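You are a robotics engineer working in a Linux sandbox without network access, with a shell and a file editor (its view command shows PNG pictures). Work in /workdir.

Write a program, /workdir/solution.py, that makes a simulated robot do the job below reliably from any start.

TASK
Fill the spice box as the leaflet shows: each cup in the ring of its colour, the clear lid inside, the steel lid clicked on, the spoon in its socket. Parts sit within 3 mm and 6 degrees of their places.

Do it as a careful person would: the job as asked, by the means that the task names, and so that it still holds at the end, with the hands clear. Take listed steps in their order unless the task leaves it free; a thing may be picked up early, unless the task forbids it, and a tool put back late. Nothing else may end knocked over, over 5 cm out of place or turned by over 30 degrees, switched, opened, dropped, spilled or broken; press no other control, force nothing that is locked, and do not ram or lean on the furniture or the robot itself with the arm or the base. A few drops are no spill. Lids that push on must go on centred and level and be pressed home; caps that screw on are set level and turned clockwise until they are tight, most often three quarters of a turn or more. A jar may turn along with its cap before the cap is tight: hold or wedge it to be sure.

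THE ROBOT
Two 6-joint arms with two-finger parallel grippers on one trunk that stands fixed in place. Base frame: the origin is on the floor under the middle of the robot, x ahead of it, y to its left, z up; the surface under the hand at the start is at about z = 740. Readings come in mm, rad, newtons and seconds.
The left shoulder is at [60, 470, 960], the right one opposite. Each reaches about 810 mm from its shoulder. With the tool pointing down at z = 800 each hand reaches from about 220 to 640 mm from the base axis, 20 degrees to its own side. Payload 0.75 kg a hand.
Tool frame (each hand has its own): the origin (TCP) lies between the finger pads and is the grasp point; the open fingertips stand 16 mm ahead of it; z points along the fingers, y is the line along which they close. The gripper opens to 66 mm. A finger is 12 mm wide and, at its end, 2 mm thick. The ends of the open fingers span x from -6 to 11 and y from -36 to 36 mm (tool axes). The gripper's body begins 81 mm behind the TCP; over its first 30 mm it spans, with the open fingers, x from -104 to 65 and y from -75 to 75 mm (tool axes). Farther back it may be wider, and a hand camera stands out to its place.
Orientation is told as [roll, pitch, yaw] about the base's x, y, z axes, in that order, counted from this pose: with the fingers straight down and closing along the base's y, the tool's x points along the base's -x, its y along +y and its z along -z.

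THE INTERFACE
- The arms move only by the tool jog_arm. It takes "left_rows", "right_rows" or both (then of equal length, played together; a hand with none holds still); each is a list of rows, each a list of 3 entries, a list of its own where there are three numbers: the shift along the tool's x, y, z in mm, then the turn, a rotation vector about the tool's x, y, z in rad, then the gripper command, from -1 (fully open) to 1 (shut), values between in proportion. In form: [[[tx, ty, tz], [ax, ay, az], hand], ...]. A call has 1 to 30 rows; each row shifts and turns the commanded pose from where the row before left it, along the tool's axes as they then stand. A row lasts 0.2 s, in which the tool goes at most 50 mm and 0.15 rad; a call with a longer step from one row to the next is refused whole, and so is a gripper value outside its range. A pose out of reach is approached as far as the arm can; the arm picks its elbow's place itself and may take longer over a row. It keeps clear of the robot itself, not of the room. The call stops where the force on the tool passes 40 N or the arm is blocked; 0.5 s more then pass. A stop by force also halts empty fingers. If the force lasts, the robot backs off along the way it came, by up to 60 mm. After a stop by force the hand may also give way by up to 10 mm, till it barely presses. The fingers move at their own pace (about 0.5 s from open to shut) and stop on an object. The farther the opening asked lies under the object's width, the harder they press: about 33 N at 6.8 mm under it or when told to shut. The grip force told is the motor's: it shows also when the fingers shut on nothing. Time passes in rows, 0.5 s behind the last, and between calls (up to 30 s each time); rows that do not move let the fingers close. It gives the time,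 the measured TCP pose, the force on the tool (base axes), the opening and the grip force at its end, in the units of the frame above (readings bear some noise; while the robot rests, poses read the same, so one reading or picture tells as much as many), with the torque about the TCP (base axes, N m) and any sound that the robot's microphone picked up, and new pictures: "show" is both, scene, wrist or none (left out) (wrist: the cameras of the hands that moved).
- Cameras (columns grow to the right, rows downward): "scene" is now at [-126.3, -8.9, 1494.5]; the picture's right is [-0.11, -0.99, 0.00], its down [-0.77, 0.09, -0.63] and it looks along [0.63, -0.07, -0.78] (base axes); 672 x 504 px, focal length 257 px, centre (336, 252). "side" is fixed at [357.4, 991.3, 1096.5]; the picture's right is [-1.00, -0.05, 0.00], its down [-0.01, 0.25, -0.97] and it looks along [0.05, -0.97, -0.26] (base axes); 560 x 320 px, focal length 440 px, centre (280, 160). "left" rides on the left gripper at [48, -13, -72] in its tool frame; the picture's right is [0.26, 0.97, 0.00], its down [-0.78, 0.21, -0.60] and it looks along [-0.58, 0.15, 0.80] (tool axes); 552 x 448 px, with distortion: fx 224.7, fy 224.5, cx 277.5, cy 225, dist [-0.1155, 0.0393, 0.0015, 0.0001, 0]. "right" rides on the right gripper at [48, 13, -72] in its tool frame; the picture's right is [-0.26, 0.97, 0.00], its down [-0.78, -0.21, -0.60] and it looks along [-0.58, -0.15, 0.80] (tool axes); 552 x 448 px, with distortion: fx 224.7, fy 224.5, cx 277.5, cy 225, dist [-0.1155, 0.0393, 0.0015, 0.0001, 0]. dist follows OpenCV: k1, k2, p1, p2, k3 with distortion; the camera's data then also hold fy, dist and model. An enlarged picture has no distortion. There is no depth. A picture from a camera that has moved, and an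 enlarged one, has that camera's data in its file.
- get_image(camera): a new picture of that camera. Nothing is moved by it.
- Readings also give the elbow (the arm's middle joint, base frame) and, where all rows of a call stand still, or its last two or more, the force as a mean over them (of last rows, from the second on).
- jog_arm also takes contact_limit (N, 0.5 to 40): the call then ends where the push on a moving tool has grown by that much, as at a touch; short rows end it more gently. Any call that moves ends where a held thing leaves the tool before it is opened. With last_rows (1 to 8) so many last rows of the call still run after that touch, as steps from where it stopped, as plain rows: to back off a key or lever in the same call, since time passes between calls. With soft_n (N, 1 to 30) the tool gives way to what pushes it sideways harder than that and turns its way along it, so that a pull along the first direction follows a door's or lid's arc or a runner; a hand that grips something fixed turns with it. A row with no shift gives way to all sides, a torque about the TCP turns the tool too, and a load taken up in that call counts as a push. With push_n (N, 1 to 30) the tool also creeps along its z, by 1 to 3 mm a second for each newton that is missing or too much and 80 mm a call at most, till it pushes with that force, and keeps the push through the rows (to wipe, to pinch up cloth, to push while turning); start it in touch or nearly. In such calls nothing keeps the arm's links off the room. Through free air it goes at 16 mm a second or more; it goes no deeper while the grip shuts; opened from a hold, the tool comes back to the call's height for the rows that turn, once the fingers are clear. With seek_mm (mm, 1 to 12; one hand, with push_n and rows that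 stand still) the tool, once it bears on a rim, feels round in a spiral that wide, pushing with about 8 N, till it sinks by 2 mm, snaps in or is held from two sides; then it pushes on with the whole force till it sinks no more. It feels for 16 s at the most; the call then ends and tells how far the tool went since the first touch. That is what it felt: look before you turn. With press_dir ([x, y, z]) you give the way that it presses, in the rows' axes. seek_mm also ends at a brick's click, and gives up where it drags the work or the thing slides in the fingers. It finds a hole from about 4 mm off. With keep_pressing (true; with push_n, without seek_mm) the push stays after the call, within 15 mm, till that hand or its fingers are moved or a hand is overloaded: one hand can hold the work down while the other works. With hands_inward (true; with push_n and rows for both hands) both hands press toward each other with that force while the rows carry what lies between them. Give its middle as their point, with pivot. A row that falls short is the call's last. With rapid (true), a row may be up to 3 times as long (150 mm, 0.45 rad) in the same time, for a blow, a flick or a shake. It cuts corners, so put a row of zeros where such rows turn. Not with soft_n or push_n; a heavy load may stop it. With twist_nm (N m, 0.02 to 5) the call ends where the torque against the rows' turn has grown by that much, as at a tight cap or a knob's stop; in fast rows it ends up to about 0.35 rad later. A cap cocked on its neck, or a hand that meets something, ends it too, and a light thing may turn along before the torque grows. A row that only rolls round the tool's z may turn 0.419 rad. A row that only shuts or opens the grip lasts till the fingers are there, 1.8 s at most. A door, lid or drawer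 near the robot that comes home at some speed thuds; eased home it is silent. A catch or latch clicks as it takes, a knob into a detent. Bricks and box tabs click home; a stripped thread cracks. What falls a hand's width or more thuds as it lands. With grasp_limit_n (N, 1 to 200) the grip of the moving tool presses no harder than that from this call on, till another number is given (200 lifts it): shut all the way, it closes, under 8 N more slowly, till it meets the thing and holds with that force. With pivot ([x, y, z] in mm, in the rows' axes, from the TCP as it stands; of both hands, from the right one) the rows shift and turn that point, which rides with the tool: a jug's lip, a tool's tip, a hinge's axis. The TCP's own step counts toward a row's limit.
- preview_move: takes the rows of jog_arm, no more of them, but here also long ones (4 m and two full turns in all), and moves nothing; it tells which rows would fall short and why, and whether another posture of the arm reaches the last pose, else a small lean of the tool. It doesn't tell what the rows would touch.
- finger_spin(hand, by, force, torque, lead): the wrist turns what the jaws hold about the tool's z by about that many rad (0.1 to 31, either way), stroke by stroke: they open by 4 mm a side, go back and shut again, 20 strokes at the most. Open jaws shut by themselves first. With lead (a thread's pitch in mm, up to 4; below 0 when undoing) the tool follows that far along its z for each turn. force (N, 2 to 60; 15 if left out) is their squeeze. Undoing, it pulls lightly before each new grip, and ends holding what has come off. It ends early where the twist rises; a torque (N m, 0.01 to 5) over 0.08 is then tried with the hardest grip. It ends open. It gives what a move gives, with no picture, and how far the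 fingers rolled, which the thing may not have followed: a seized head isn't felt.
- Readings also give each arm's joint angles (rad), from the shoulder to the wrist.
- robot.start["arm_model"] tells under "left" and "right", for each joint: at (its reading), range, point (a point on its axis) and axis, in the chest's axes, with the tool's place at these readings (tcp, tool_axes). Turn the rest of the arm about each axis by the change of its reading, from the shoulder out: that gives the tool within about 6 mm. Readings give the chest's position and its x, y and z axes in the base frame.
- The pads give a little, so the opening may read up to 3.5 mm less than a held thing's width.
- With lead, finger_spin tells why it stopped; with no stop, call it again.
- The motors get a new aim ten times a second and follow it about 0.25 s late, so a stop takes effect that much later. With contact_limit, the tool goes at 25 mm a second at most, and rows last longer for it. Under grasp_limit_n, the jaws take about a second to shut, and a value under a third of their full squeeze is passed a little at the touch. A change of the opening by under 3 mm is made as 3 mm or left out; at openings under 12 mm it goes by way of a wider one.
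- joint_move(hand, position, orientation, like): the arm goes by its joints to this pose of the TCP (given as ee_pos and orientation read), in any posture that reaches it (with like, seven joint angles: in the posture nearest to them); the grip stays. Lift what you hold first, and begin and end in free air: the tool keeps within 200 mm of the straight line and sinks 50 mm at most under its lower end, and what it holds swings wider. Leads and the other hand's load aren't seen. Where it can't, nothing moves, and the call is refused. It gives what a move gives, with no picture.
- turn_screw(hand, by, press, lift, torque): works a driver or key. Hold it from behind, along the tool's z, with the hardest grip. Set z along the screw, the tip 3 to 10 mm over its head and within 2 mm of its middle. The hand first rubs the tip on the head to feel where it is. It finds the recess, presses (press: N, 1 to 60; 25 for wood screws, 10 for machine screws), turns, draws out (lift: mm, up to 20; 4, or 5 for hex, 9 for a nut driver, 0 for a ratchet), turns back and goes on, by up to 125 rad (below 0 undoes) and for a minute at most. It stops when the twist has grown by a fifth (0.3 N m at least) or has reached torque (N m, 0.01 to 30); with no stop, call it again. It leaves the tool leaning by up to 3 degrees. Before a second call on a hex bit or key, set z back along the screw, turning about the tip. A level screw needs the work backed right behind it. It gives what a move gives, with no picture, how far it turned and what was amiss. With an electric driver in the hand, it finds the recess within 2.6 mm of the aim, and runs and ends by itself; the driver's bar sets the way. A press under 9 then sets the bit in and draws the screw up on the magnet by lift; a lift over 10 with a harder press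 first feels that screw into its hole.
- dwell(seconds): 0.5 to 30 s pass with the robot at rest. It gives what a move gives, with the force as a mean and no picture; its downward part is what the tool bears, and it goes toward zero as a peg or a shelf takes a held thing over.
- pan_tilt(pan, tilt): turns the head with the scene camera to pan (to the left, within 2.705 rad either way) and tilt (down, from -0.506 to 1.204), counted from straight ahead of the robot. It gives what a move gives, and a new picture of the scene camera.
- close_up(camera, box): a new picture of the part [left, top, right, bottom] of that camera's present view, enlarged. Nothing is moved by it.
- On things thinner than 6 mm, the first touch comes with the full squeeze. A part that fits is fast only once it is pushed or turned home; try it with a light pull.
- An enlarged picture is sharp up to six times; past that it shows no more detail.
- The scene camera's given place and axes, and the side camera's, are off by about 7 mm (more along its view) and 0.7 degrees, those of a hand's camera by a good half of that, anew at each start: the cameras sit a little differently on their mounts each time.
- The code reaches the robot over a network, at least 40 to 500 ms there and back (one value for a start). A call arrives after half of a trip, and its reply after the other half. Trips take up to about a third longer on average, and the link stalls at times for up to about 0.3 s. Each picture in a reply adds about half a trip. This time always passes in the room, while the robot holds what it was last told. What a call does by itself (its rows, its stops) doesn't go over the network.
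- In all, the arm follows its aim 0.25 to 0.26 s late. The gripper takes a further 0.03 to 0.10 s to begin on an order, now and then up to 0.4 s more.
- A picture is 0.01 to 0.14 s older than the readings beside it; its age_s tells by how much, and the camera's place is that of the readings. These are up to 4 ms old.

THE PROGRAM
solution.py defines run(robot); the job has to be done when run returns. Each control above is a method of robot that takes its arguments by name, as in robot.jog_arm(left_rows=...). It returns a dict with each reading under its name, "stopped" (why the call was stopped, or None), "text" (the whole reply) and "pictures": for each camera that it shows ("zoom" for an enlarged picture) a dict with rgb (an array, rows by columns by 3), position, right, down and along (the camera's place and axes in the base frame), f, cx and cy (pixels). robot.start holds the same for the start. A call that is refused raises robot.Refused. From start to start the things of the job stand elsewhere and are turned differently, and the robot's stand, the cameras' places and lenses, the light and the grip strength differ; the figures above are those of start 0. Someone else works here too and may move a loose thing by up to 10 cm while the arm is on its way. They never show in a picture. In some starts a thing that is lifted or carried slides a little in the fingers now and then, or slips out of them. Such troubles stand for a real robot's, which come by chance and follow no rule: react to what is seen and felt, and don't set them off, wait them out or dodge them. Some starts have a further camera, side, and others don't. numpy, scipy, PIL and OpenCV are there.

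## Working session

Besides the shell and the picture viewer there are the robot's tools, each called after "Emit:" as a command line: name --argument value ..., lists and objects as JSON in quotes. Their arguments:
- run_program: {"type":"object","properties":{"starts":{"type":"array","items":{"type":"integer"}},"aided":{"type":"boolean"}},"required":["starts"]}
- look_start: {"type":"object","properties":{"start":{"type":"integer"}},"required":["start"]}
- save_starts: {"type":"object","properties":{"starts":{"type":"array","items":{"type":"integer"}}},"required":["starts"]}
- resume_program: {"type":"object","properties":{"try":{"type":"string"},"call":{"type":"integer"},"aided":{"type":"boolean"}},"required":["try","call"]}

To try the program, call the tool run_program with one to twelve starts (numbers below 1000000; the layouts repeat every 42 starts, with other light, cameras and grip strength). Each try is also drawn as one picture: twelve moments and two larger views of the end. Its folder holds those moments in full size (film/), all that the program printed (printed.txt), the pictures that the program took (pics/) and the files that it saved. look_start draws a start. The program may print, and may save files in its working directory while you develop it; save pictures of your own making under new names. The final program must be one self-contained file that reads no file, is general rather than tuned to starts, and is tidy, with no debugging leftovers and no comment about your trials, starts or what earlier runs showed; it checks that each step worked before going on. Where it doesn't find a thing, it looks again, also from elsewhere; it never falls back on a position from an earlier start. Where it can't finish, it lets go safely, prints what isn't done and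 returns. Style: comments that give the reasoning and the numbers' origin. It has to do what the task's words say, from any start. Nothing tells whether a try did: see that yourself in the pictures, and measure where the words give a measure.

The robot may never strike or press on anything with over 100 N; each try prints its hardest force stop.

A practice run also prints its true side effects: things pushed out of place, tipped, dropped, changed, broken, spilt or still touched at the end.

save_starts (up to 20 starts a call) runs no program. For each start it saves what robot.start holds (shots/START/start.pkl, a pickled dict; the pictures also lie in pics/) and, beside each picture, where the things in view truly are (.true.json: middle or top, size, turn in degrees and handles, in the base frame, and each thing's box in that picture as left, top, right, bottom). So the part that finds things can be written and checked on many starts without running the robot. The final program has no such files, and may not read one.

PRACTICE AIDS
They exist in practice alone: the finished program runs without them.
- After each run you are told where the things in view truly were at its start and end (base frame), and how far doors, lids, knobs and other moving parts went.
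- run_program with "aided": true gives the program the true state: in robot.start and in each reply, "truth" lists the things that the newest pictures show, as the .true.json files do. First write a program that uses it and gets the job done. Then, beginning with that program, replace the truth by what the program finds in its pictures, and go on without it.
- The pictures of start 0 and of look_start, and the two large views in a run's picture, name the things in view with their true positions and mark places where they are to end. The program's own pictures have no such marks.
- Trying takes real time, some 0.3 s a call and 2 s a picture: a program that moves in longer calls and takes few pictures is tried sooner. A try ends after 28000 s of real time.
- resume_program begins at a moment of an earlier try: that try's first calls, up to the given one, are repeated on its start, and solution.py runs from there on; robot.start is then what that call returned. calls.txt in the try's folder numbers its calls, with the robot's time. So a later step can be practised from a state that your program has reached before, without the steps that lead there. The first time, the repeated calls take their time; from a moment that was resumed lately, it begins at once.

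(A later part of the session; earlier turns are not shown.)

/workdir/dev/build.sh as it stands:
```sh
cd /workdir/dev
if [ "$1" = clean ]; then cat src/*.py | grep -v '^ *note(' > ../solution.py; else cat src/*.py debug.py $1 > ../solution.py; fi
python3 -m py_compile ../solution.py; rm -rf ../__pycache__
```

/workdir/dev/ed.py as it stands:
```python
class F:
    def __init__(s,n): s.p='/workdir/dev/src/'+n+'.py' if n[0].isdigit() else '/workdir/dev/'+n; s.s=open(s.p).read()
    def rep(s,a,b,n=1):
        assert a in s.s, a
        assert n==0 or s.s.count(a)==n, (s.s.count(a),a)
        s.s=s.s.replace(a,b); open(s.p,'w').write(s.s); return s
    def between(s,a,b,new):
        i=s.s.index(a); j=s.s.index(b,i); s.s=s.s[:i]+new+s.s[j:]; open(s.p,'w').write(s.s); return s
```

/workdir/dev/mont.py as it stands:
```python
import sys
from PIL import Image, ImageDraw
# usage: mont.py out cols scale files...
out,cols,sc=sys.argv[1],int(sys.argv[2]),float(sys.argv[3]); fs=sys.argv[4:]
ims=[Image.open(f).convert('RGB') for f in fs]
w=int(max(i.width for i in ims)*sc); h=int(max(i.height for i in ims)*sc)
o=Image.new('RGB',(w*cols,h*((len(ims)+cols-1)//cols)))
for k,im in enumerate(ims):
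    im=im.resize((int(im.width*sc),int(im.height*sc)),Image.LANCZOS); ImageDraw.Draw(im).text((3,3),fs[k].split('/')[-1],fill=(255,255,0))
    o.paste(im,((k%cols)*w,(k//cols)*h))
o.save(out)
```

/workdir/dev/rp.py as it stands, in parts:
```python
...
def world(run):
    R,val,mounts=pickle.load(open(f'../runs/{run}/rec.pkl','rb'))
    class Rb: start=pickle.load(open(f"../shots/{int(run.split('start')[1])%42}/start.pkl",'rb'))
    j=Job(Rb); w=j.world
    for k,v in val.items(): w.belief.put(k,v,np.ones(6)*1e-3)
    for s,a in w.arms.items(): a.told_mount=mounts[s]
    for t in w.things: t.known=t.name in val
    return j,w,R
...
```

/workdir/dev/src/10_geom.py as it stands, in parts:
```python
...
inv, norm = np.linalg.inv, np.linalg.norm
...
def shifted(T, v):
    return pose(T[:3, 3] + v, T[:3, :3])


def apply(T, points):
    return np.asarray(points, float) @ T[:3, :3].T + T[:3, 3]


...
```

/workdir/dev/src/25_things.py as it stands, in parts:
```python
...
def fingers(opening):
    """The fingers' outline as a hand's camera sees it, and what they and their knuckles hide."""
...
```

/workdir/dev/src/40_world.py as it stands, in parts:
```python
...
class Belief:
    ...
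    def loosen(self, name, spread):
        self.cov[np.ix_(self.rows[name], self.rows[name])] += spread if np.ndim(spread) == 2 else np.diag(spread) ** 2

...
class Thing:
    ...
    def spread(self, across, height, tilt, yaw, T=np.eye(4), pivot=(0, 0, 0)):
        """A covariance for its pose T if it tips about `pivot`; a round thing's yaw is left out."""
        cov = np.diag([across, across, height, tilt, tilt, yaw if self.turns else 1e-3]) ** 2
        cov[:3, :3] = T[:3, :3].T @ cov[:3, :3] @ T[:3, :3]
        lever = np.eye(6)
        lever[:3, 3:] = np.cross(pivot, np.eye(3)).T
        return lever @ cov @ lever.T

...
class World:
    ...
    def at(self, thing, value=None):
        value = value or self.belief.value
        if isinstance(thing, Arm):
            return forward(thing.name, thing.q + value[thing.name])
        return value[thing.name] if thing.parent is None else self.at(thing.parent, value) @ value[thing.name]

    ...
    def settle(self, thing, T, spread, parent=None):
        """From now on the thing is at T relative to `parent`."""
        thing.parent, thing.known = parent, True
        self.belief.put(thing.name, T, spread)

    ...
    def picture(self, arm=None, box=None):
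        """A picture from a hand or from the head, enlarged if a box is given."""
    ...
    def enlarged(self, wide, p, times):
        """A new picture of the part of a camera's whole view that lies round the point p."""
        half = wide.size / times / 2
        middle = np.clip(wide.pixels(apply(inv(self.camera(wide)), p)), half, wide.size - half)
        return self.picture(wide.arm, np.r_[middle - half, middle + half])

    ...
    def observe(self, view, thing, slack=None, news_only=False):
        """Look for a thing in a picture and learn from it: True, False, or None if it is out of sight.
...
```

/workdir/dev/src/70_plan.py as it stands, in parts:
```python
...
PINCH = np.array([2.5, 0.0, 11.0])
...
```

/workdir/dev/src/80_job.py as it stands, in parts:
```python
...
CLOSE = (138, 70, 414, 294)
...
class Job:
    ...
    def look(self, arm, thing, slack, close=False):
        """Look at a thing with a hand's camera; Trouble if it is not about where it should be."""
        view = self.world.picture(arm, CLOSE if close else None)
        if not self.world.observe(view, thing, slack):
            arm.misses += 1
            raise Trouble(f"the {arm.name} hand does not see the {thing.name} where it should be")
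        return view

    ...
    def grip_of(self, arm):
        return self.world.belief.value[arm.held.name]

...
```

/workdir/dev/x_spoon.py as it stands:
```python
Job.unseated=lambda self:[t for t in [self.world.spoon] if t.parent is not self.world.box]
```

Emit:
run_program --starts '[0,2,4,5,9,12,13,16]' --aided true

```text
start 0: the program ran to its end; ended at 114 s after 69 calls; force stops 0; side effects: none; picture: runs/015_start0/film.png
truly, at the start (base frame, mm): spice box middle [490.0, 18.0, 768.0], turned -90.0 degrees; cup holder middle [533.0, -332.0, 759.0], turned -87.0 degrees; salt cup middle [401.0, -227.0, 770.0], turned -87.0 degrees; turmeric cup middle [309.0, -391.0, 770.0], turned -176.0 degrees; mustard seed cup middle [480.0, -190.0, 770.0], turned 95.0 degrees; fennel cup middle [394.0, -304.0, 770.0], turned -87.0 degrees; chilli powder cup middle [562.0, -145.0, 770.0], turned -87.0 degrees; cumin cup middle [390.0, -135.0, 770.0], turned -38.0 degrees; rock salt cup middle [300.0, -35.0, 761.0], turned -112.0 degrees; clear inner lid middle [373.0, 235.0, 759.0], turned -83.0 degrees; spice spoon middle [312.0, -151.0, 791.0], turned -87.0 degrees; spice box lid middle [505.0, 378.0, 774.0], turned -83.0 degrees; spice board middle [453.0, -270.0, 755.0], turned -87.0 degrees; lid board middle [442.0, 310.0, 744.0], turned -83.0 degrees
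truly, at the end (base frame, mm): spice box middle [489.0, 16.0, 768.0], turned -91.0 degrees; cup holder middle [532.0, -332.0, 759.0], turned -87.0 degrees; salt cup middle [401.0, -227.0, 770.0], turned -87.0 degrees; turmeric cup middle [309.0, -391.0, 770.0], turned -176.0 degrees; mustard seed cup middle [480.0, -190.0, 770.0], turned 95.0 degrees; fennel cup middle [394.0, -304.0, 770.0], turned -87.0 degrees; chilli powder cup middle [562.0, -145.0, 770.0], turned -87.0 degrees; cumin cup middle [390.0, -135.0, 770.0], turned -38.0 degrees; rock salt cup middle [300.0, -35.0, 761.0], turned -112.0 degrees; clear inner lid middle [373.0, 235.0, 759.0], turned -83.0 degrees; spice spoon middle [486.0, -76.0, 792.0], turned -91.0 degrees; spice box lid middle [505.0, 378.0, 774.0], turned -83.0 degrees; lid board middle [442.0, 310.0, 744.0], turned -83.0 degrees; spice board middle [453.0, -270.0, 755.0], turned -87.0 degrees; yellow t-shirt middle [633.0, -591.0, 772.0], its own corners (two of the hem, then the upper outer ends) [[554.0, -595.0, 741.0], [626.0, -587.0, 741.0], [682.0, -689.0, 741.0], [578.0, -514.0, 741.0]], the middle of its top edge [717.0, -614.0, 745.0], 21% lying open; blue napkin middle [642.0, 618.0, 765.0], its own corners [[600.0, 626.0, 741.0], [638.0, 728.0, 741.0], [592.0, 637.0, 789.0], [707.0, 494.0, 743.0]], 21% lying open
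[70] Trouble: the spoon does not sit in its place.
[110] END hold364y4 salt271 fenn388 must199 chil241 turm406 rock145 cumi200 clea240 stee352 spoo2y0t2

start 2: the program ran to its end; ended at 80 s after 44 calls; force stops 0; side effects: none; picture: runs/015_start2/film.png
truly, at the start (base frame, mm): spice box middle [536.0, -31.0, 768.0], turned -85.0 degrees; cup holder middle [627.0, -357.0, 756.0], turned 178.0 degrees; salt cup middle [450.0, -270.0, 770.0], turned -90.0 degrees; turmeric cup middle [383.0, -420.0, 770.0], turned -117.0 degrees; mustard seed cup middle [530.0, -195.0, 770.0], turned -90.0 degrees; fennel cup middle [483.0, -369.0, 770.0], turned 177.0 degrees; chilli powder cup middle [639.0, -190.0, 770.0], turned -10.0 degrees; cumin cup middle [370.0, -251.0, 770.0], turned 114.0 degrees; rock salt cup middle [346.0, -93.0, 761.0], turned 177.0 degrees; clear inner lid middle [403.0, 196.0, 759.0], turned -87.0 degrees; spice spoon middle [365.0, -190.0, 791.0], turned -90.0 degrees; spice box lid middle [545.0, 329.0, 774.0], turned -87.0 degrees; spice board middle [500.0, -315.0, 755.0], turned -90.0 degrees; lid board middle [478.0, 265.0, 744.0], turned -87.0 degrees
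truly, at the end (base frame, mm): spice box middle [536.0, -31.0, 768.0], turned -85.0 degrees; cup holder middle [627.0, -357.0, 756.0], turned 178.0 degrees; salt cup middle [450.0, -270.0, 770.0], turned -90.0 degrees; turmeric cup middle [383.0, -420.0, 770.0], turned -117.0 degrees; mustard seed cup middle [530.0, -195.0, 770.0], turned -90.0 degrees; fennel cup middle [483.0, -369.0, 770.0], turned 176.0 degrees; chilli powder cup middle [639.0, -190.0, 770.0], turned -10.0 degrees; cumin cup middle [370.0, -251.0, 770.0], turned 114.0 degrees; rock salt cup middle [346.0, -93.0, 761.0], turned 177.0 degrees; clear inner lid middle [403.0, 196.0, 759.0], turned -87.0 degrees; spice spoon middle [545.0, -123.0, 792.0], turned -85.0 degrees; spice box lid middle [545.0, 329.0, 774.0], turned -87.0 degrees; spice board middle [500.0, -315.0, 755.0], turned -90.0 degrees; lid board middle [478.0, 265.0, 744.0], turned -87.0 degrees; blue napkin middle [692.0, 568.0, 765.0], its own corners [[650.0, 576.0, 741.0], [688.0, 678.0, 741.0], [642.0, 587.0, 789.0], [757.0, 444.0, 743.0]], 21% lying open; yellow t-shirt middle [683.0, -641.0, 772.0], its own corners (two of the hem, then the upper outer ends) [[604.0, -645.0, 741.0], [676.0, -637.0, 741.0], [732.0, -739.0, 741.0], [628.0, -564.0, 741.0]], the middle of its top edge [767.0, -664.0, 745.0], 21% lying open
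[77] END hold351y-97t5 salt266 fenn395 must163 chil253 turm380 rock149 cumi281 clea254 stee349 spoo1y0

start 4: the program ran to its end; ended at 135 s after 62 calls; force stops 0; side effects: dabba spoon is still touched; dabba spoon does not stay where it was left; picture: runs/015_start4/film.png
truly, at the start (base frame, mm): spice box middle [540.0, 68.0, 768.0], turned -90.0 degrees; cup holder middle [603.0, -321.0, 756.0], turned -93.0 degrees; salt cup middle [437.0, -182.0, 770.0], turned -126.0 degrees; turmeric cup middle [378.0, -278.0, 770.0], turned -30.0 degrees; mustard seed cup middle [570.0, -101.0, 770.0], turned 106.0 degrees; fennel cup middle [440.0, -247.0, 770.0], turned -90.0 degrees; chilli powder cup middle [649.0, -103.0, 770.0], turned 37.0 degrees; cumin cup middle [417.0, -96.0, 770.0], turned -142.0 degrees; rock salt cup middle [370.0, -6.0, 761.0], turned -156.0 degrees; clear inner lid middle [432.0, 285.0, 759.0], turned -86.0 degrees; spice spoon middle [365.0, -90.0, 791.0], turned -90.0 degrees; spice box lid middle [572.0, 420.0, 774.0], turned -86.0 degrees; lid board middle [506.0, 356.0, 744.0], turned -86.0 degrees; spice board middle [500.0, -215.0, 755.0], turned -90.0 degrees
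truly, at the end (base frame, mm): spice box middle [540.0, 68.0, 768.0], turned -90.0 degrees; cup holder middle [603.0, -321.0, 756.0], turned -93.0 degrees; salt cup middle [437.0, -182.0, 770.0], turned -126.0 degrees; turmeric cup middle [378.0, -278.0, 770.0], turned -30.0 degrees; mustard seed cup middle [570.0, -101.0, 770.0], turned 106.0 degrees; fennel cup middle [440.0, -247.0, 770.0], turned -90.0 degrees; chilli powder cup middle [649.0, -103.0, 770.0], turned 37.0 degrees; cumin cup middle [417.0, -96.0, 770.0], turned -142.0 degrees; rock salt cup middle [370.0, -6.0, 761.0], turned -156.0 degrees; clear inner lid middle [432.0, 285.0, 759.0], turned -86.0 degrees; spice spoon middle [543.0, -25.0, 854.0], turned -90.0 degrees; spice box lid middle [572.0, 420.0, 774.0], turned -86.0 degrees; spice board middle [500.0, -215.0, 755.0], turned -90.0 degrees; spice box leaflet middle [824.0, -7.0, 873.0], turned -90.0 degrees; lid board middle [506.0, 356.0, 744.0], turned -86.0 degrees; blue napkin middle [692.0, 668.0, 765.0], its own corners [[650.0, 676.0, 741.0], [688.0, 778.0, 741.0], [642.0, 687.0, 789.0], [757.0, 544.0, 743.0]], 21% lying open
[58] Trouble: the right hand does not see the spoon where it should be.
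[74] Trouble: the right hand does not see the spoon where it should be.
[89] Trouble: the right hand does not see the spoon where it should be.
[104] Trouble: the right hand does not see the spoon where it should be.
[119] Trouble: the right hand does not see the spoon where it should be.
[134] Trouble: the right hand does not see the spoon where it should be.
[134] END hold407y-3t5 salt282 fenn386 must155 chil264 turm344 rock135 cumi218 clea234 stee343 spoo63y0t3

start 5: the program ran to its end; ended at 95 s after 46 calls; force stops 0; side effects: none; picture: runs/015_start5/film.png
truly, at the start (base frame, mm): spice box middle [473.0, 74.0, 768.0], turned -89.0 degrees; cup holder middle [575.0, -291.0, 756.0], turned 169.0 degrees; salt cup middle [400.0, -170.0, 770.0], turned -90.0 degrees; turmeric cup middle [293.0, -321.0, 770.0], turned -130.0 degrees; mustard seed cup middle [480.0, -95.0, 770.0], turned -90.0 degrees; fennel cup middle [423.0, -318.0, 770.0], turned 78.0 degrees; chilli powder cup middle [599.0, -74.0, 770.0], turned 115.0 degrees; cumin cup middle [322.0, -154.0, 770.0], turned -15.0 degrees; rock salt cup middle [298.0, 33.0, 761.0], turned 85.0 degrees; clear inner lid middle [354.0, 285.0, 759.0], turned -91.0 degrees; spice spoon middle [314.0, -90.0, 791.0], turned -90.0 degrees; spice box lid middle [505.0, 408.0, 774.0], turned -91.0 degrees; spice board middle [450.0, -215.0, 755.0], turned -90.0 degrees; lid board middle [433.0, 349.0, 744.0], turned -91.0 degrees
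truly, at the end (base frame, mm): spice box middle [473.0, 74.0, 768.0], turned -89.0 degrees; cup holder middle [575.0, -291.0, 756.0], turned 169.0 degrees; salt cup middle [400.0, -170.0, 770.0], turned -90.0 degrees; turmeric cup middle [293.0, -321.0, 770.0], turned -131.0 degrees; mustard seed cup middle [480.0, -95.0, 770.0], turned -90.0 degrees; fennel cup middle [423.0, -318.0, 770.0], turned 78.0 degrees; chilli powder cup middle [599.0, -74.0, 770.0], turned 115.0 degrees; cumin cup middle [322.0, -154.0, 770.0], turned -15.0 degrees; rock salt cup middle [298.0, 33.0, 761.0], turned 85.0 degrees; clear inner lid middle [354.0, 285.0, 759.0], turned -91.0 degrees; spice spoon middle [474.0, -20.0, 792.0], turned -89.0 degrees; spice box lid middle [505.0, 408.0, 774.0], turned -91.0 degrees; lid board middle [433.0, 349.0, 744.0], turned -91.0 degrees; yellow t-shirt middle [633.0, -541.0, 772.0], its own corners (two of the hem, then the upper outer ends) [[554.0, -545.0, 741.0], [626.0, -537.0, 741.0], [682.0, -639.0, 741.0], [578.0, -464.0, 741.0]], the middle of its top edge [717.0, -564.0, 745.0], 21% lying open; blue napkin middle [642.0, 668.0, 765.0], its own corners [[600.0, 676.0, 741.0], [638.0, 778.0, 741.0], [592.0, 687.0, 789.0], [707.0, 544.0, 743.0]], 21% lying open; spice board middle [450.0, -215.0, 755.0], turned -90.0 degrees
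[90] END hold392y-102t5 salt267 fenn445 must160 chil252 turm396 rock129 cumi287 clea234 stee325 spoo1y0

start 9: the program ran to its end; ended at 87 s after 50 calls; force stops 0; side effects: none; picture: runs/015_start9/film.png
truly, at the start (base frame, mm): spice box middle [502.0, 16.0, 768.0], turned -92.0 degrees; cup holder middle [570.0, -370.0, 756.0], turned -73.0 degrees; salt cup middle [391.0, -225.0, 770.0], turned -162.0 degrees; turmeric cup middle [322.0, -365.0, 770.0], turned -45.0 degrees; mustard seed cup middle [386.0, -133.0, 770.0], turned 93.0 degrees; fennel cup middle [390.0, -297.0, 770.0], turned -90.0 degrees; chilli powder cup middle [595.0, -214.0, 770.0], turned 32.0 degrees; cumin cup middle [321.0, -46.0, 761.0], turned -66.0 degrees; rock salt cup middle [475.0, -210.0, 770.0], turned 168.0 degrees; clear inner lid middle [371.0, 231.0, 759.0], turned -91.0 degrees; spice spoon middle [315.0, -140.0, 791.0], turned -90.0 degrees; spice box lid middle [522.0, 353.0, 774.0], turned -91.0 degrees; spice board middle [450.0, -265.0, 755.0], turned -90.0 degrees; lid board middle [450.0, 295.0, 744.0], turned -91.0 degrees
truly, at the end (base frame, mm): spice box middle [502.0, 16.0, 768.0], turned -92.0 degrees; cup holder middle [570.0, -370.0, 756.0], turned -73.0 degrees; salt cup middle [391.0, -225.0, 770.0], turned -162.0 degrees; turmeric cup middle [322.0, -365.0, 770.0], turned -45.0 degrees; mustard seed cup middle [386.0, -133.0, 770.0], turned 93.0 degrees; fennel cup middle [390.0, -297.0, 770.0], turned -90.0 degrees; chilli powder cup middle [595.0, -214.0, 770.0], turned 32.0 degrees; cumin cup middle [321.0, -46.0, 761.0], turned -66.0 degrees; rock salt cup middle [475.0, -210.0, 770.0], turned 168.0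 degrees; clear inner lid middle [371.0, 231.0, 759.0], turned -91.0 degrees; spice spoon middle [498.0, -78.0, 792.0], turned -92.0 degrees; spice box lid middle [522.0, 353.0, 774.0], turned -91.0 degrees; lid board middle [450.0, 295.0, 744.0], turned -91.0 degrees; spice board middle [450.0, -265.0, 755.0], turned -90.0 degrees; yellow t-shirt middle [633.0, -590.0, 772.0], its own corners (two of the hem, then the upper outer ends) [[554.0, -595.0, 741.0], [626.0, -587.0, 741.0], [682.0, -689.0, 741.0], [579.0, -513.0, 741.0]], the middle of its top edge [717.0, -613.0, 745.0], 21% lying open; blue napkin middle [641.0, 618.0, 765.0], its own corners [[600.0, 626.0, 741.0], [638.0, 728.0, 741.0], [592.0, 637.0, 789.0], [707.0, 494.0, 743.0]], 21% lying open
[84] END hold405y19t5 salt277 fenn388 must211 chil312 turm382 rock214 cumi170 clea244 stee327 spoo1y0t2

start 12: the program ran to its end; ended at 100 s after 45 calls; force stops 0; side effects: none; picture: runs/015_start12/film.png
truly, at the start (base frame, mm): spice box middle [540.0, 18.0, 768.0], turned -90.0 degrees; cup holder middle [587.0, -365.0, 759.0], turned -176.0 degrees; salt cup middle [450.0, -220.0, 770.0], turned -90.0 degrees; turmeric cup middle [391.0, -386.0, 770.0], turned 153.0 degrees; mustard seed cup middle [530.0, -145.0, 770.0], turned -90.0 degrees; fennel cup middle [440.0, -297.0, 770.0], turned -90.0 degrees; chilli powder cup middle [649.0, -183.0, 770.0], turned -21.0 degrees; cumin cup middle [368.0, -63.0, 761.0], turned 17.0 degrees; rock salt cup middle [453.0, -137.0, 770.0], turned -52.0 degrees; clear inner lid middle [426.0, 233.0, 759.0], turned -92.0 degrees; spice spoon middle [365.0, -140.0, 791.0], turned -90.0 degrees; spice box lid middle [577.0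, 355.0, 774.0], turned -92.0 degrees; spice board middle [500.0, -265.0, 755.0], turned -90.0 degrees; lid board middle [506.0, 297.0, 744.0], turned -92.0 degrees
truly, at the end (base frame, mm): spice box middle [540.0, 18.0, 768.0], turned -90.0 degrees; cup holder middle [587.0, -365.0, 759.0], turned -176.0 degrees; salt cup middle [450.0, -220.0, 770.0], turned -90.0 degrees; turmeric cup middle [391.0, -386.0, 770.0], turned 153.0 degrees; mustard seed cup middle [530.0, -145.0, 770.0], turned -90.0 degrees; fennel cup middle [440.0, -297.0, 770.0], turned -90.0 degrees; chilli powder cup middle [649.0, -183.0, 770.0], turned -21.0 degrees; cumin cup middle [368.0, -63.0, 761.0], turned 17.0 degrees; rock salt cup middle [453.0, -137.0, 770.0], turned -52.0 degrees; clear inner lid middle [426.0, 233.0, 759.0], turned -92.0 degrees; spice spoon middle [539.0, -74.0, 792.0], turned -90.0 degrees; spice box lid middle [577.0, 355.0, 774.0], turned -92.0 degrees; lid board middle [506.0, 297.0, 744.0], turned -92.0 degrees; spice board middle [500.0, -265.0, 755.0], turned -90.0 degrees; yellow t-shirt middle [683.0, -591.0, 772.0], its own corners (two of the hem, then the upper outer ends) [[604.0, -595.0, 741.0], [676.0, -587.0, 741.0], [732.0, -689.0, 741.0], [628.0, -514.0, 741.0]], the middle of its top edge [767.0, -614.0, 745.0], 21% lying open; blue napkin middle [692.0, 618.0, 765.0], its own corners [[650.0, 626.0, 741.0], [688.0, 728.0, 741.0], [642.0, 637.0, 789.0], [757.0, 494.0, 743.0]], 21% lying open
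[94] END hold399y-86 salt267 fenn386 must159 chil291 turm391 rock145 cumi174 clea235 stee328 spoo2y0t3

start 13: the program ran to its end; ended at 84 s after 47 calls; force stops 0; side effects: none; picture: runs/015_start13/film.png
truly, at the start (base frame, mm): spice box middle [498.0, -78.0, 768.0], turned -96.0 degrees; cup holder middle [516.0, -433.0, 759.0], turned -90.0 degrees; salt cup middle [388.0, -323.0, 770.0], turned -90.0 degrees; turmeric cup middle [309.0, -406.0, 770.0], turned -89.0 degrees; mustard seed cup middle [465.0, -307.0, 770.0], turned 16.0 degrees; fennel cup middle [379.0, -400.0, 770.0], turned -90.0 degrees; chilli powder cup middle [553.0, -232.0, 770.0], turned 0.0 degrees; cumin cup middle [289.0, -160.0, 761.0], turned -58.0 degrees; rock salt cup middle [288.0, -332.0, 770.0], turned -39.0 degrees; clear inner lid middle [378.0, 157.0, 759.0], turned -94.0 degrees; spice spoon middle [303.0, -243.0, 791.0], turned -90.0 degrees; spice box lid middle [534.0, 272.0, 774.0], turned -94.0 degrees; lid board middle [460.0, 217.0, 744.0], turned -94.0 degrees; spice board middle [439.0, -368.0, 755.0], turned -90.0 degrees
truly, at the end (base frame, mm): spice box middle [498.0, -78.0, 768.0], turned -96.0 degrees; cup holder middle [516.0, -433.0, 759.0], turned -90.0 degrees; salt cup middle [388.0, -323.0, 770.0], turned -90.0 degrees; turmeric cup middle [309.0, -406.0, 770.0], turned -89.0 degrees; mustard seed cup middle [465.0, -307.0, 770.0], turned 16.0 degrees; fennel cup middle [379.0, -400.0, 770.0], turned -90.0 degrees; chilli powder cup middle [553.0, -232.0, 770.0], turned 0.0 degrees; cumin cup middle [289.0, -160.0, 761.0], turned -58.0 degrees; rock salt cup middle [288.0, -333.0, 770.0], turned -39.0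 degrees; clear inner lid middle [378.0, 157.0, 759.0], turned -94.0 degrees; spice spoon middle [487.0, -171.0, 792.0], turned -97.0 degrees; spice box lid middle [534.0, 272.0, 774.0], turned -94.0 degrees; spice board middle [439.0, -368.0, 755.0], turned -90.0 degrees; blue napkin middle [642.0, 518.0, 765.0], its own corners [[600.0, 526.0, 741.0], [638.0, 628.0, 741.0], [592.0, 537.0, 789.0], [707.0, 394.0, 743.0]], 21% lying open; lid board middle [460.0, 217.0, 744.0], turned -94.0 degrees; yellow t-shirt middle [633.0, -691.0, 772.0], its own corners (two of the hem, then the upper outer ends) [[554.0, -695.0, 741.0], [626.0, -687.0, 741.0], [682.0, -789.0, 741.0], [578.0, -614.0, 741.0]], the middle of its top edge [717.0, -714.0, 745.0], 21% lying open
[80] END hold368y6 salt281 fenn397 must224 chil228 turm340 rock293 cumi209 clea256 stee341 spoo1y-1t3

start 16: the program ran to its end; ended at 135 s after 63 calls; force stops 0; side effects: dabba spoon is still touched; dabba spoon does not stay where it was left; picture: runs/015_start16/film.png
truly, at the start (base frame, mm): spice box middle [590.0, 18.0, 768.0], turned -90.0 degrees; cup holder middle [638.0, -370.0, 756.0], turned 86.0 degrees; salt cup middle [495.0, -219.0, 770.0], turned -90.0 degrees; turmeric cup middle [411.0, -402.0, 770.0], turned 74.0 degrees; mustard seed cup middle [416.0, -216.0, 770.0], turned -177.0 degrees; fennel cup middle [485.0, -296.0, 770.0], turned -90.0 degrees; chilli powder cup middle [659.0, -143.0, 770.0], turned -90.0 degrees; cumin cup middle [592.0, -204.0, 770.0], turned -180.0 degrees; rock salt cup middle [560.0, -143.0, 770.0], turned -162.0 degrees; clear inner lid middle [472.0, 251.0, 759.0], turned -96.0 degrees; spice spoon middle [409.0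, -140.0, 791.0], turned -90.0 degrees; spice box lid middle [633.0, 360.0, 774.0], turned -96.0 degrees; spice board middle [545.0, -264.0, 755.0], turned -90.0 degrees; lid board middle [557.0, 308.0, 744.0], turned -96.0 degrees
truly, at the end (base frame, mm): spice box middle [590.0, 18.0, 768.0], turned -90.0 degrees; cup holder middle [638.0, -370.0, 756.0], turned 86.0 degrees; salt cup middle [495.0, -219.0, 770.0], turned -90.0 degrees; turmeric cup middle [411.0, -402.0, 770.0], turned 74.0 degrees; mustard seed cup middle [416.0, -216.0, 770.0], turned -177.0 degrees; fennel cup middle [485.0, -296.0, 770.0], turned -90.0 degrees; chilli powder cup middle [659.0, -143.0, 770.0], turned -90.0 degrees; cumin cup middle [592.0, -204.0, 770.0], turned -180.0 degrees; rock salt cup middle [560.0, -143.0, 770.0], turned -162.0 degrees; clear inner lid middle [472.0, 251.0, 759.0], turned -96.0 degrees; spice spoon middle [591.0, -75.0, 853.0], turned -91.0 degrees; spice box lid middle [633.0, 360.0, 774.0], turned -96.0 degrees; spice board middle [545.0, -264.0, 755.0], turned -90.0 degrees; spice box leaflet middle [876.0, 78.0, 873.0], turned -88.0 degrees; lid board middle [557.0, 308.0, 744.0], turned -96.0 degrees
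[57] Trouble: the right hand does not see the spoon where it should be.
[74] Trouble: the right hand does not see the spoon where it should be.
[89] Trouble: the right hand does not see the spoon where it should be.
[104] Trouble: the right hand does not see the spoon where it should be.
[119] Trouble: the right hand does not see the spoon where it should be.
[134] Trouble: the right hand does not see the spoon where it should be.
[134] END hold404y176t5 salt267 fenn387 must312 chil240 turm417 rock147 cumi268 clea253 stee334 spoo62y-1t2
```

```bash
cd /workdir/runs; for s in 0 4 16; do echo == $s; sed -n '/plan spoon/,$p' 015_start$s/log.txt | grep -v "board\|lid\|holder" | cut -c1-150 | head -$((s==0?34:16)); done; grep -h seated 015_*/log.txt
```

```text
== 0
[4] plan spoon 5.86 right 18.00
[4] > pick spoon call 6
[4] > calibrate right call 6
[35] v5 r box unseen
[39] v6 r box  True 0.58  260 [-3.3  3.2  1.4  0.3 -0.1  0.2] T[490  18 768]e[ 5 -5  0]y0@0
[44] v7 r box  True 0.63  42 [-0.4 -0.4  0.9 -0.2  0.1 -0.2] T[490  18 768]e[ 1 -6  1]y-0@0
[51] v8 r spoon block  True 0.48/0.66 MOVED 56 [-2.3  5.  -7.3 -0.1 -0.2 -0.1] 
[51] v9 r spoon  True 0.72/0.71  67 [-0.4 -0.2  0.6 -0.3  0.1  0.4] T[ 312 -151  791]e[ 0 -2 -1]y-1@3
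[53] v10 r spoon  True 0.82/0.79  98 [ 0.3 -0.3  2.1  0.8 -0.4 -0.2] T[ 312 -151  791]e[ 0 -2 -1]y-1@3
[57] v12 r spoon HELD True 0.96/0.93  71 [ 0.2  1.  -2.2 -0.7 -1.1  0. ] T[ 314 -150  823]e[-2 -4  0]y4@2
[57] > insert right call 24
[60] v13 s spoon HELD True 0.84/0.95 MOVED 67 [ 0.7 -0.5 -1.6  0.6  2.8  9.7] T[488 -76 852]e[ 0 -6  2]y12@-5t4/0
[60] v14 r spoon HELD True 0.94/0.96  70 [ 2.   0.4 -1.3 -1.2 -3.8  0.6] T[488 -76 852]e[ 0 -5  1]y12@-5
[60] v15 r box  True 0.56/0.58  186 [-0.9  1.4  0.7  0.6 -0.  -0.1] T[490  18 768]e[ 0 -7  1]y-0@0
[65] mouth [0. 0. 0.] [-0.3 -0.   4.3]
[68] down [ 1.2  0.4 -0.8] [-2.2, -0.9, 6.3]
[70] v17 r spoon  True 0.54/0.72 MOVED 100 [-0.2 -0.3 -0.1  2.7 -0.5 -9.2] T[488 -75 792]e[ 0 -7  0]y0@-13t3/2
[70] seated spoon [ 0.2 -1.3 -0.1] [ -2.4  -1.8 -12.5]
[70] Trouble: the spoon does not sit in its place.
[70] > recover call 36
[76] plan spoon 5.69 right 18.00
[76] > pick spoon call 41
[85] v22 r spoon  True 0.66/0.66  68 [-0.9 -1.6  1.   0.1  0.3 -1. ] T[488 -75 792]e[ 0 -8  0]y-0@-13t3/2
[87] v23 r spoon  True 0.75/0.74  97 [-0.2 -0.5  2.   0.6  0.2  0.3] T[488 -75 792]e[ 0 -8  0]y-0@-13
[91] v25 r spoon HELD True 0.83/0.82  65 [ 3.4 -1.   1.5  0.1 -3.  -0.7] T[485 -77 812]e[ 1 -6  1]y-1@-13
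[91] > insert right call 50
[94] v27 r spoon HELD True 0.94/0.96  78 [-1.  -0.7 -2.3 -0.3  0.1  0.1] T[489 -75 852]e[ 0 -7  2]y0@1
[94] v28 r box  True 0.55/0.58  185 [-1.5 -1.  -0.8  0.3  0.1 -0.2] T[489  16 768]e[ 1 -6  1]y1@-1
[99] mouth [0. 0. 0.] [0.1 0.3 3.3]
[101] down [-0.1  0.2  1.6] [0.0, 0.1, 9.0]
[104] v30 r spoon  True 0.77/0.78  93 [-3.4  0.3  0.1  0.5  2.2 -1.1] T[486 -76 792]e[ 0 -7  0]y0@-1
[104] seated spoon [-0.2  0.2  0.1] [ 0.5 -2.3  0. ]
[110] survey
[110] END hold364y4 salt271 fenn388 must199 chil241 turm406 rock145 cumi200 clea240 stee352 spoo2y0t2
== 4
[4] plan spoon 15.00 right 30.00
[4] > pick spoon call 6
[4] > calibrate right call 6
[37] v5 r box unseen
[41] v6 r box  True 0.51  281 [-2.4  3.4  2.8  0.4 -0.2  0.2] T[540  68 768]e[-4  3  0]y1@0
[46] v7 r box  True 0.49  47 [-1.1  0.1  0.6 -0.3  0.1  0.1] T[540  68 768]e[-7  2  1]y0@0
[50] v8 r spoon block  False 0.44/0.50  30 [-1.3 -0.  -0.3 -0.   0.   0.8] 
[50] v9 r spoon  True 0.66/0.64  51 [-0.9  0.2 -0.   0.2 -2.4 -4.2] T[365 -90 791]e[-4  0  0]y-2@0
[52] v10 r spoon  True 0.72/0.74  81 [ 0.5 -0.9 -0.6 -0.3 -1.6  0.9] T[365 -90 791]e[-3  0 -1]y-1@0
[58] v12 r spoon unseen
[58] Trouble: the right hand does not see the spoon where it should be.
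[58] > recover call 25
[65] > insert right call 30
[74] v17 r spoon unseen
[74] Trouble: the right hand does not see the spoon where it should be.
[74] > recover call 33
== 16
[4] plan spoon 20.01 right 44.00
[4] > pick spoon call 6
[4] > calibrate right call 6
[36] v5 r box unseen
[39] v6 r box  True 0.62  261 [-0.6  2.   0.1  0.1 -0.1  0.2] T[590  18 768]e[-2  2  0]y0@0
[45] v7 r box  True 0.58  53 [-0.8 -0.3  0.5  0.   0.1  0.5] T[590  18 768]e[-4  3  0]y0@0
[49] v8 r spoon block  True 0.61/0.66  38 [ 0.3  1.4  1.6  0.6  0.  -0.7] 
[49] v9 r spoon  True 0.69  47 [-1.2 -1.2  0.5  1.4 -1.  -2.9] T[ 409 -140  791]e[-4  0  0]y-2@0
[51] v10 r spoon  True 0.80/0.81  73 [-1.4 -1.5  0.1 -0.3 -0.1  1.2] T[ 409 -140  791]e[-5 -1  0]y-1@0
[57] v12 r spoon unseen
[57] Trouble: the right hand does not see the spoon where it should be.
[57] > recover call 26
[65] > insert right call 31
[74] v17 r spoon unseen
[74] Trouble: the right hand does not see the spoon where it should be.
[74] > recover call 34
[70] seated spoon [ 0.2 -1.3 -0.1] [ -2.4  -1.8 -12.5]
[104] seated spoon [-0.2  0.2  0.1] [ 0.5 -2.3  0. ]
[86] seated spoon [ 0.8 -0.2  0.1] [-1.8 -2.4  0.8]
[75] seated spoon [0.7 0.3 0.1] [ 2.1 -2.4  1.3]
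[70] seated spoon [0.1 0.4 0.1] [0.7 0.3 0.1]
[83] seated spoon [0.6 0.1 0.2] [ 0.2 -1.5  0.6]
[78] seated spoon [0.  0.7 0.2] [ 2.4 -0.6  0. ]
```

```bash
cd /workdir/dev; rm -f m.png; R=../runs; python3 mont.py m.png 4 0.62 $R/015_start0/v011.jpg $R/015_start0/v012.jpg $R/015_start0/v013.jpg $R/015_start0/v014.jpg $R/015_start4/v012.jpg $R/015_start4/v016.jpg $R/015_start4/v017.jpg $R/015_start0/v008.jpg; grep -h "s spoon HELD" $R/015_*/log.txt | cut -c1-150
```

```text
[60] v13 s spoon HELD True 0.84/0.95 MOVED 67 [ 0.7 -0.5 -1.6  0.6  2.8  9.7] T[488 -76 852]e[ 0 -6  2]y12@-5t4/0
```

View /workdir/dev/m.png

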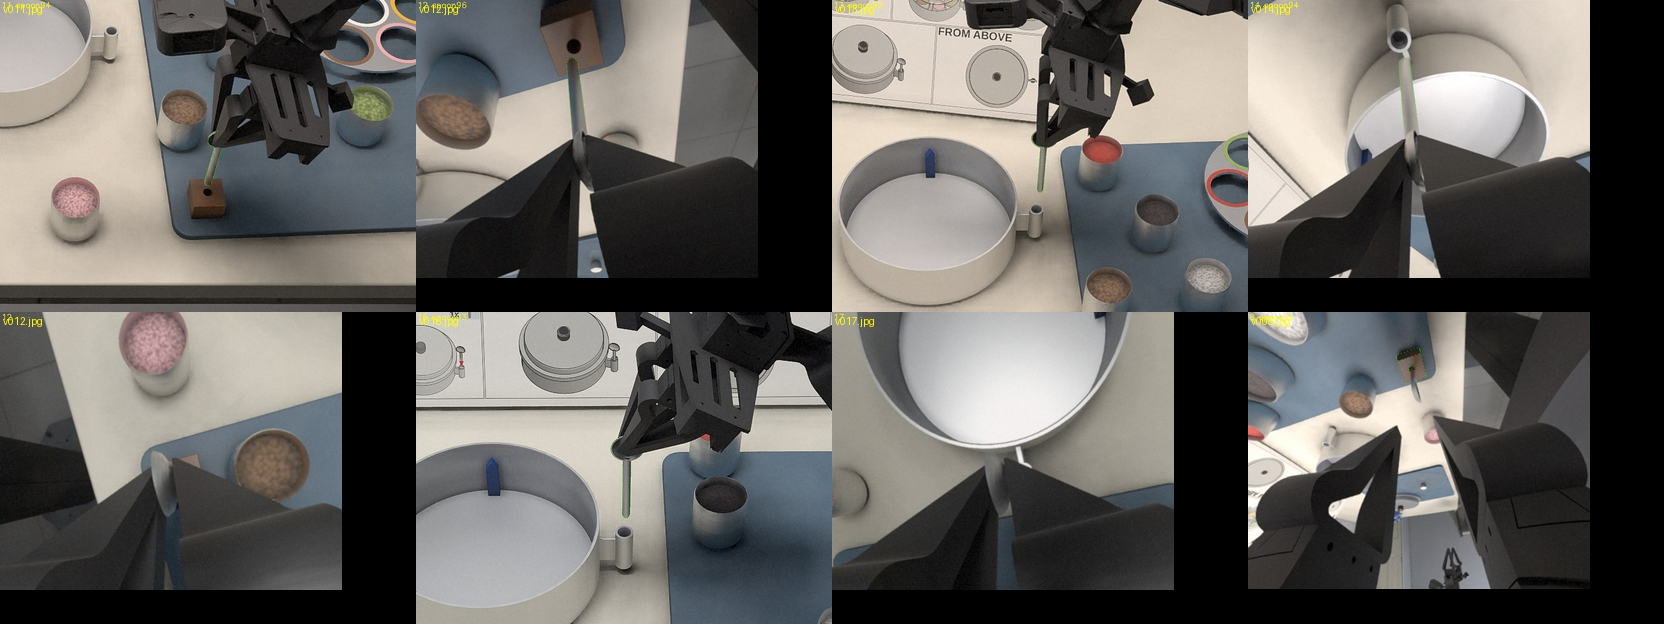

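```bash
cd /workdir/dev; cat > e4.py <<'E'
from ed import F
J=F('80_job')
J.between('''        grip = inv(arm.here) @ world.at(thing)''','''        arm.held = thing
''','''        # Shutting squares the thing up with the pads and centres it between them.
        grip = shifted(inv(plan.grasp), -between(goal, arm.here)[:3] * [1, 0, 1])
        world.settle(thing, grip, thing.spread(1.5, 1.5, 0.03, hold.twist, pivot=apply(plan.grasp, PINCH)), arm)
''')
J.between('''        pinch = apply(inv(self.grip_of(arm)), PINCH)''','''    def grip_of''','''        pinch, twist = apply(inv(self.grip_of(arm)), PINCH), self.plan.hold[thing].twist
        world.belief.loosen(thing.name, thing.spread(0.3, 0.3, 0.004, 0.1 * twist, pivot=pinch))
        slack = thing.spread(3, 4, 0.1, twist, pivot=pinch)
        # The hand looks along the spoon, so how that has swung or slid is for the head to see.
        if thing is world.spoon and world.observe(self.zoom_on(thing), thing, slack):
            world.observe(world.picture(arm, CLOSE), thing)
        else:
            self.look(arm, thing, slack, close=thing.radius < 30)

''')
J.rep('''            world.observe(world.enlarged(self.head, apply(world.at(thing), thing.middle), 6), thing)
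''','''            world.observe(self.zoom_on(thing), thing)
''')
J.rep('''    def calibrate(self, arm):''','''    def zoom_on(self, thing):
        return self.world.enlarged(self.head, apply(self.world.at(thing), thing.middle), 6)

    def calibrate(self, arm):''')
J.rep("world.observe(world.enlarged(self.head, world.at(parent)[:3, 3], 5), world.box","world.observe(self.zoom_on(world.box), world.box")
J.rep("troubles > 5","troubles > 7")
P=F('70_plan')
P.rep('''for the fingertips to clear it, and how much
# room it needs below it on the way in case it slides in the fingers.
Handling = namedtuple("Handling", "grasps width opening clear droop")''','''for the fingertips to clear it, how much
# room it needs below it on the way in case it slides in the fingers, and how far it can turn in them.
Handling = namedtuple("Handling", "grasps width opening clear droop twist", defaults=[0.0])''').rep("12.6, 30, 22, 45)","12.6, 30, 22, 45, 0.04)").rep("4.5, 26, 26, 14)","4.5, 26, 26, 14, 0.008)")
F('40_world').rep("yaw if self.turns else 1e-3]","max(yaw * self.turns, 1e-3)]")
E
python3 e4.py; sh build.sh
```

```text
(no output)
```

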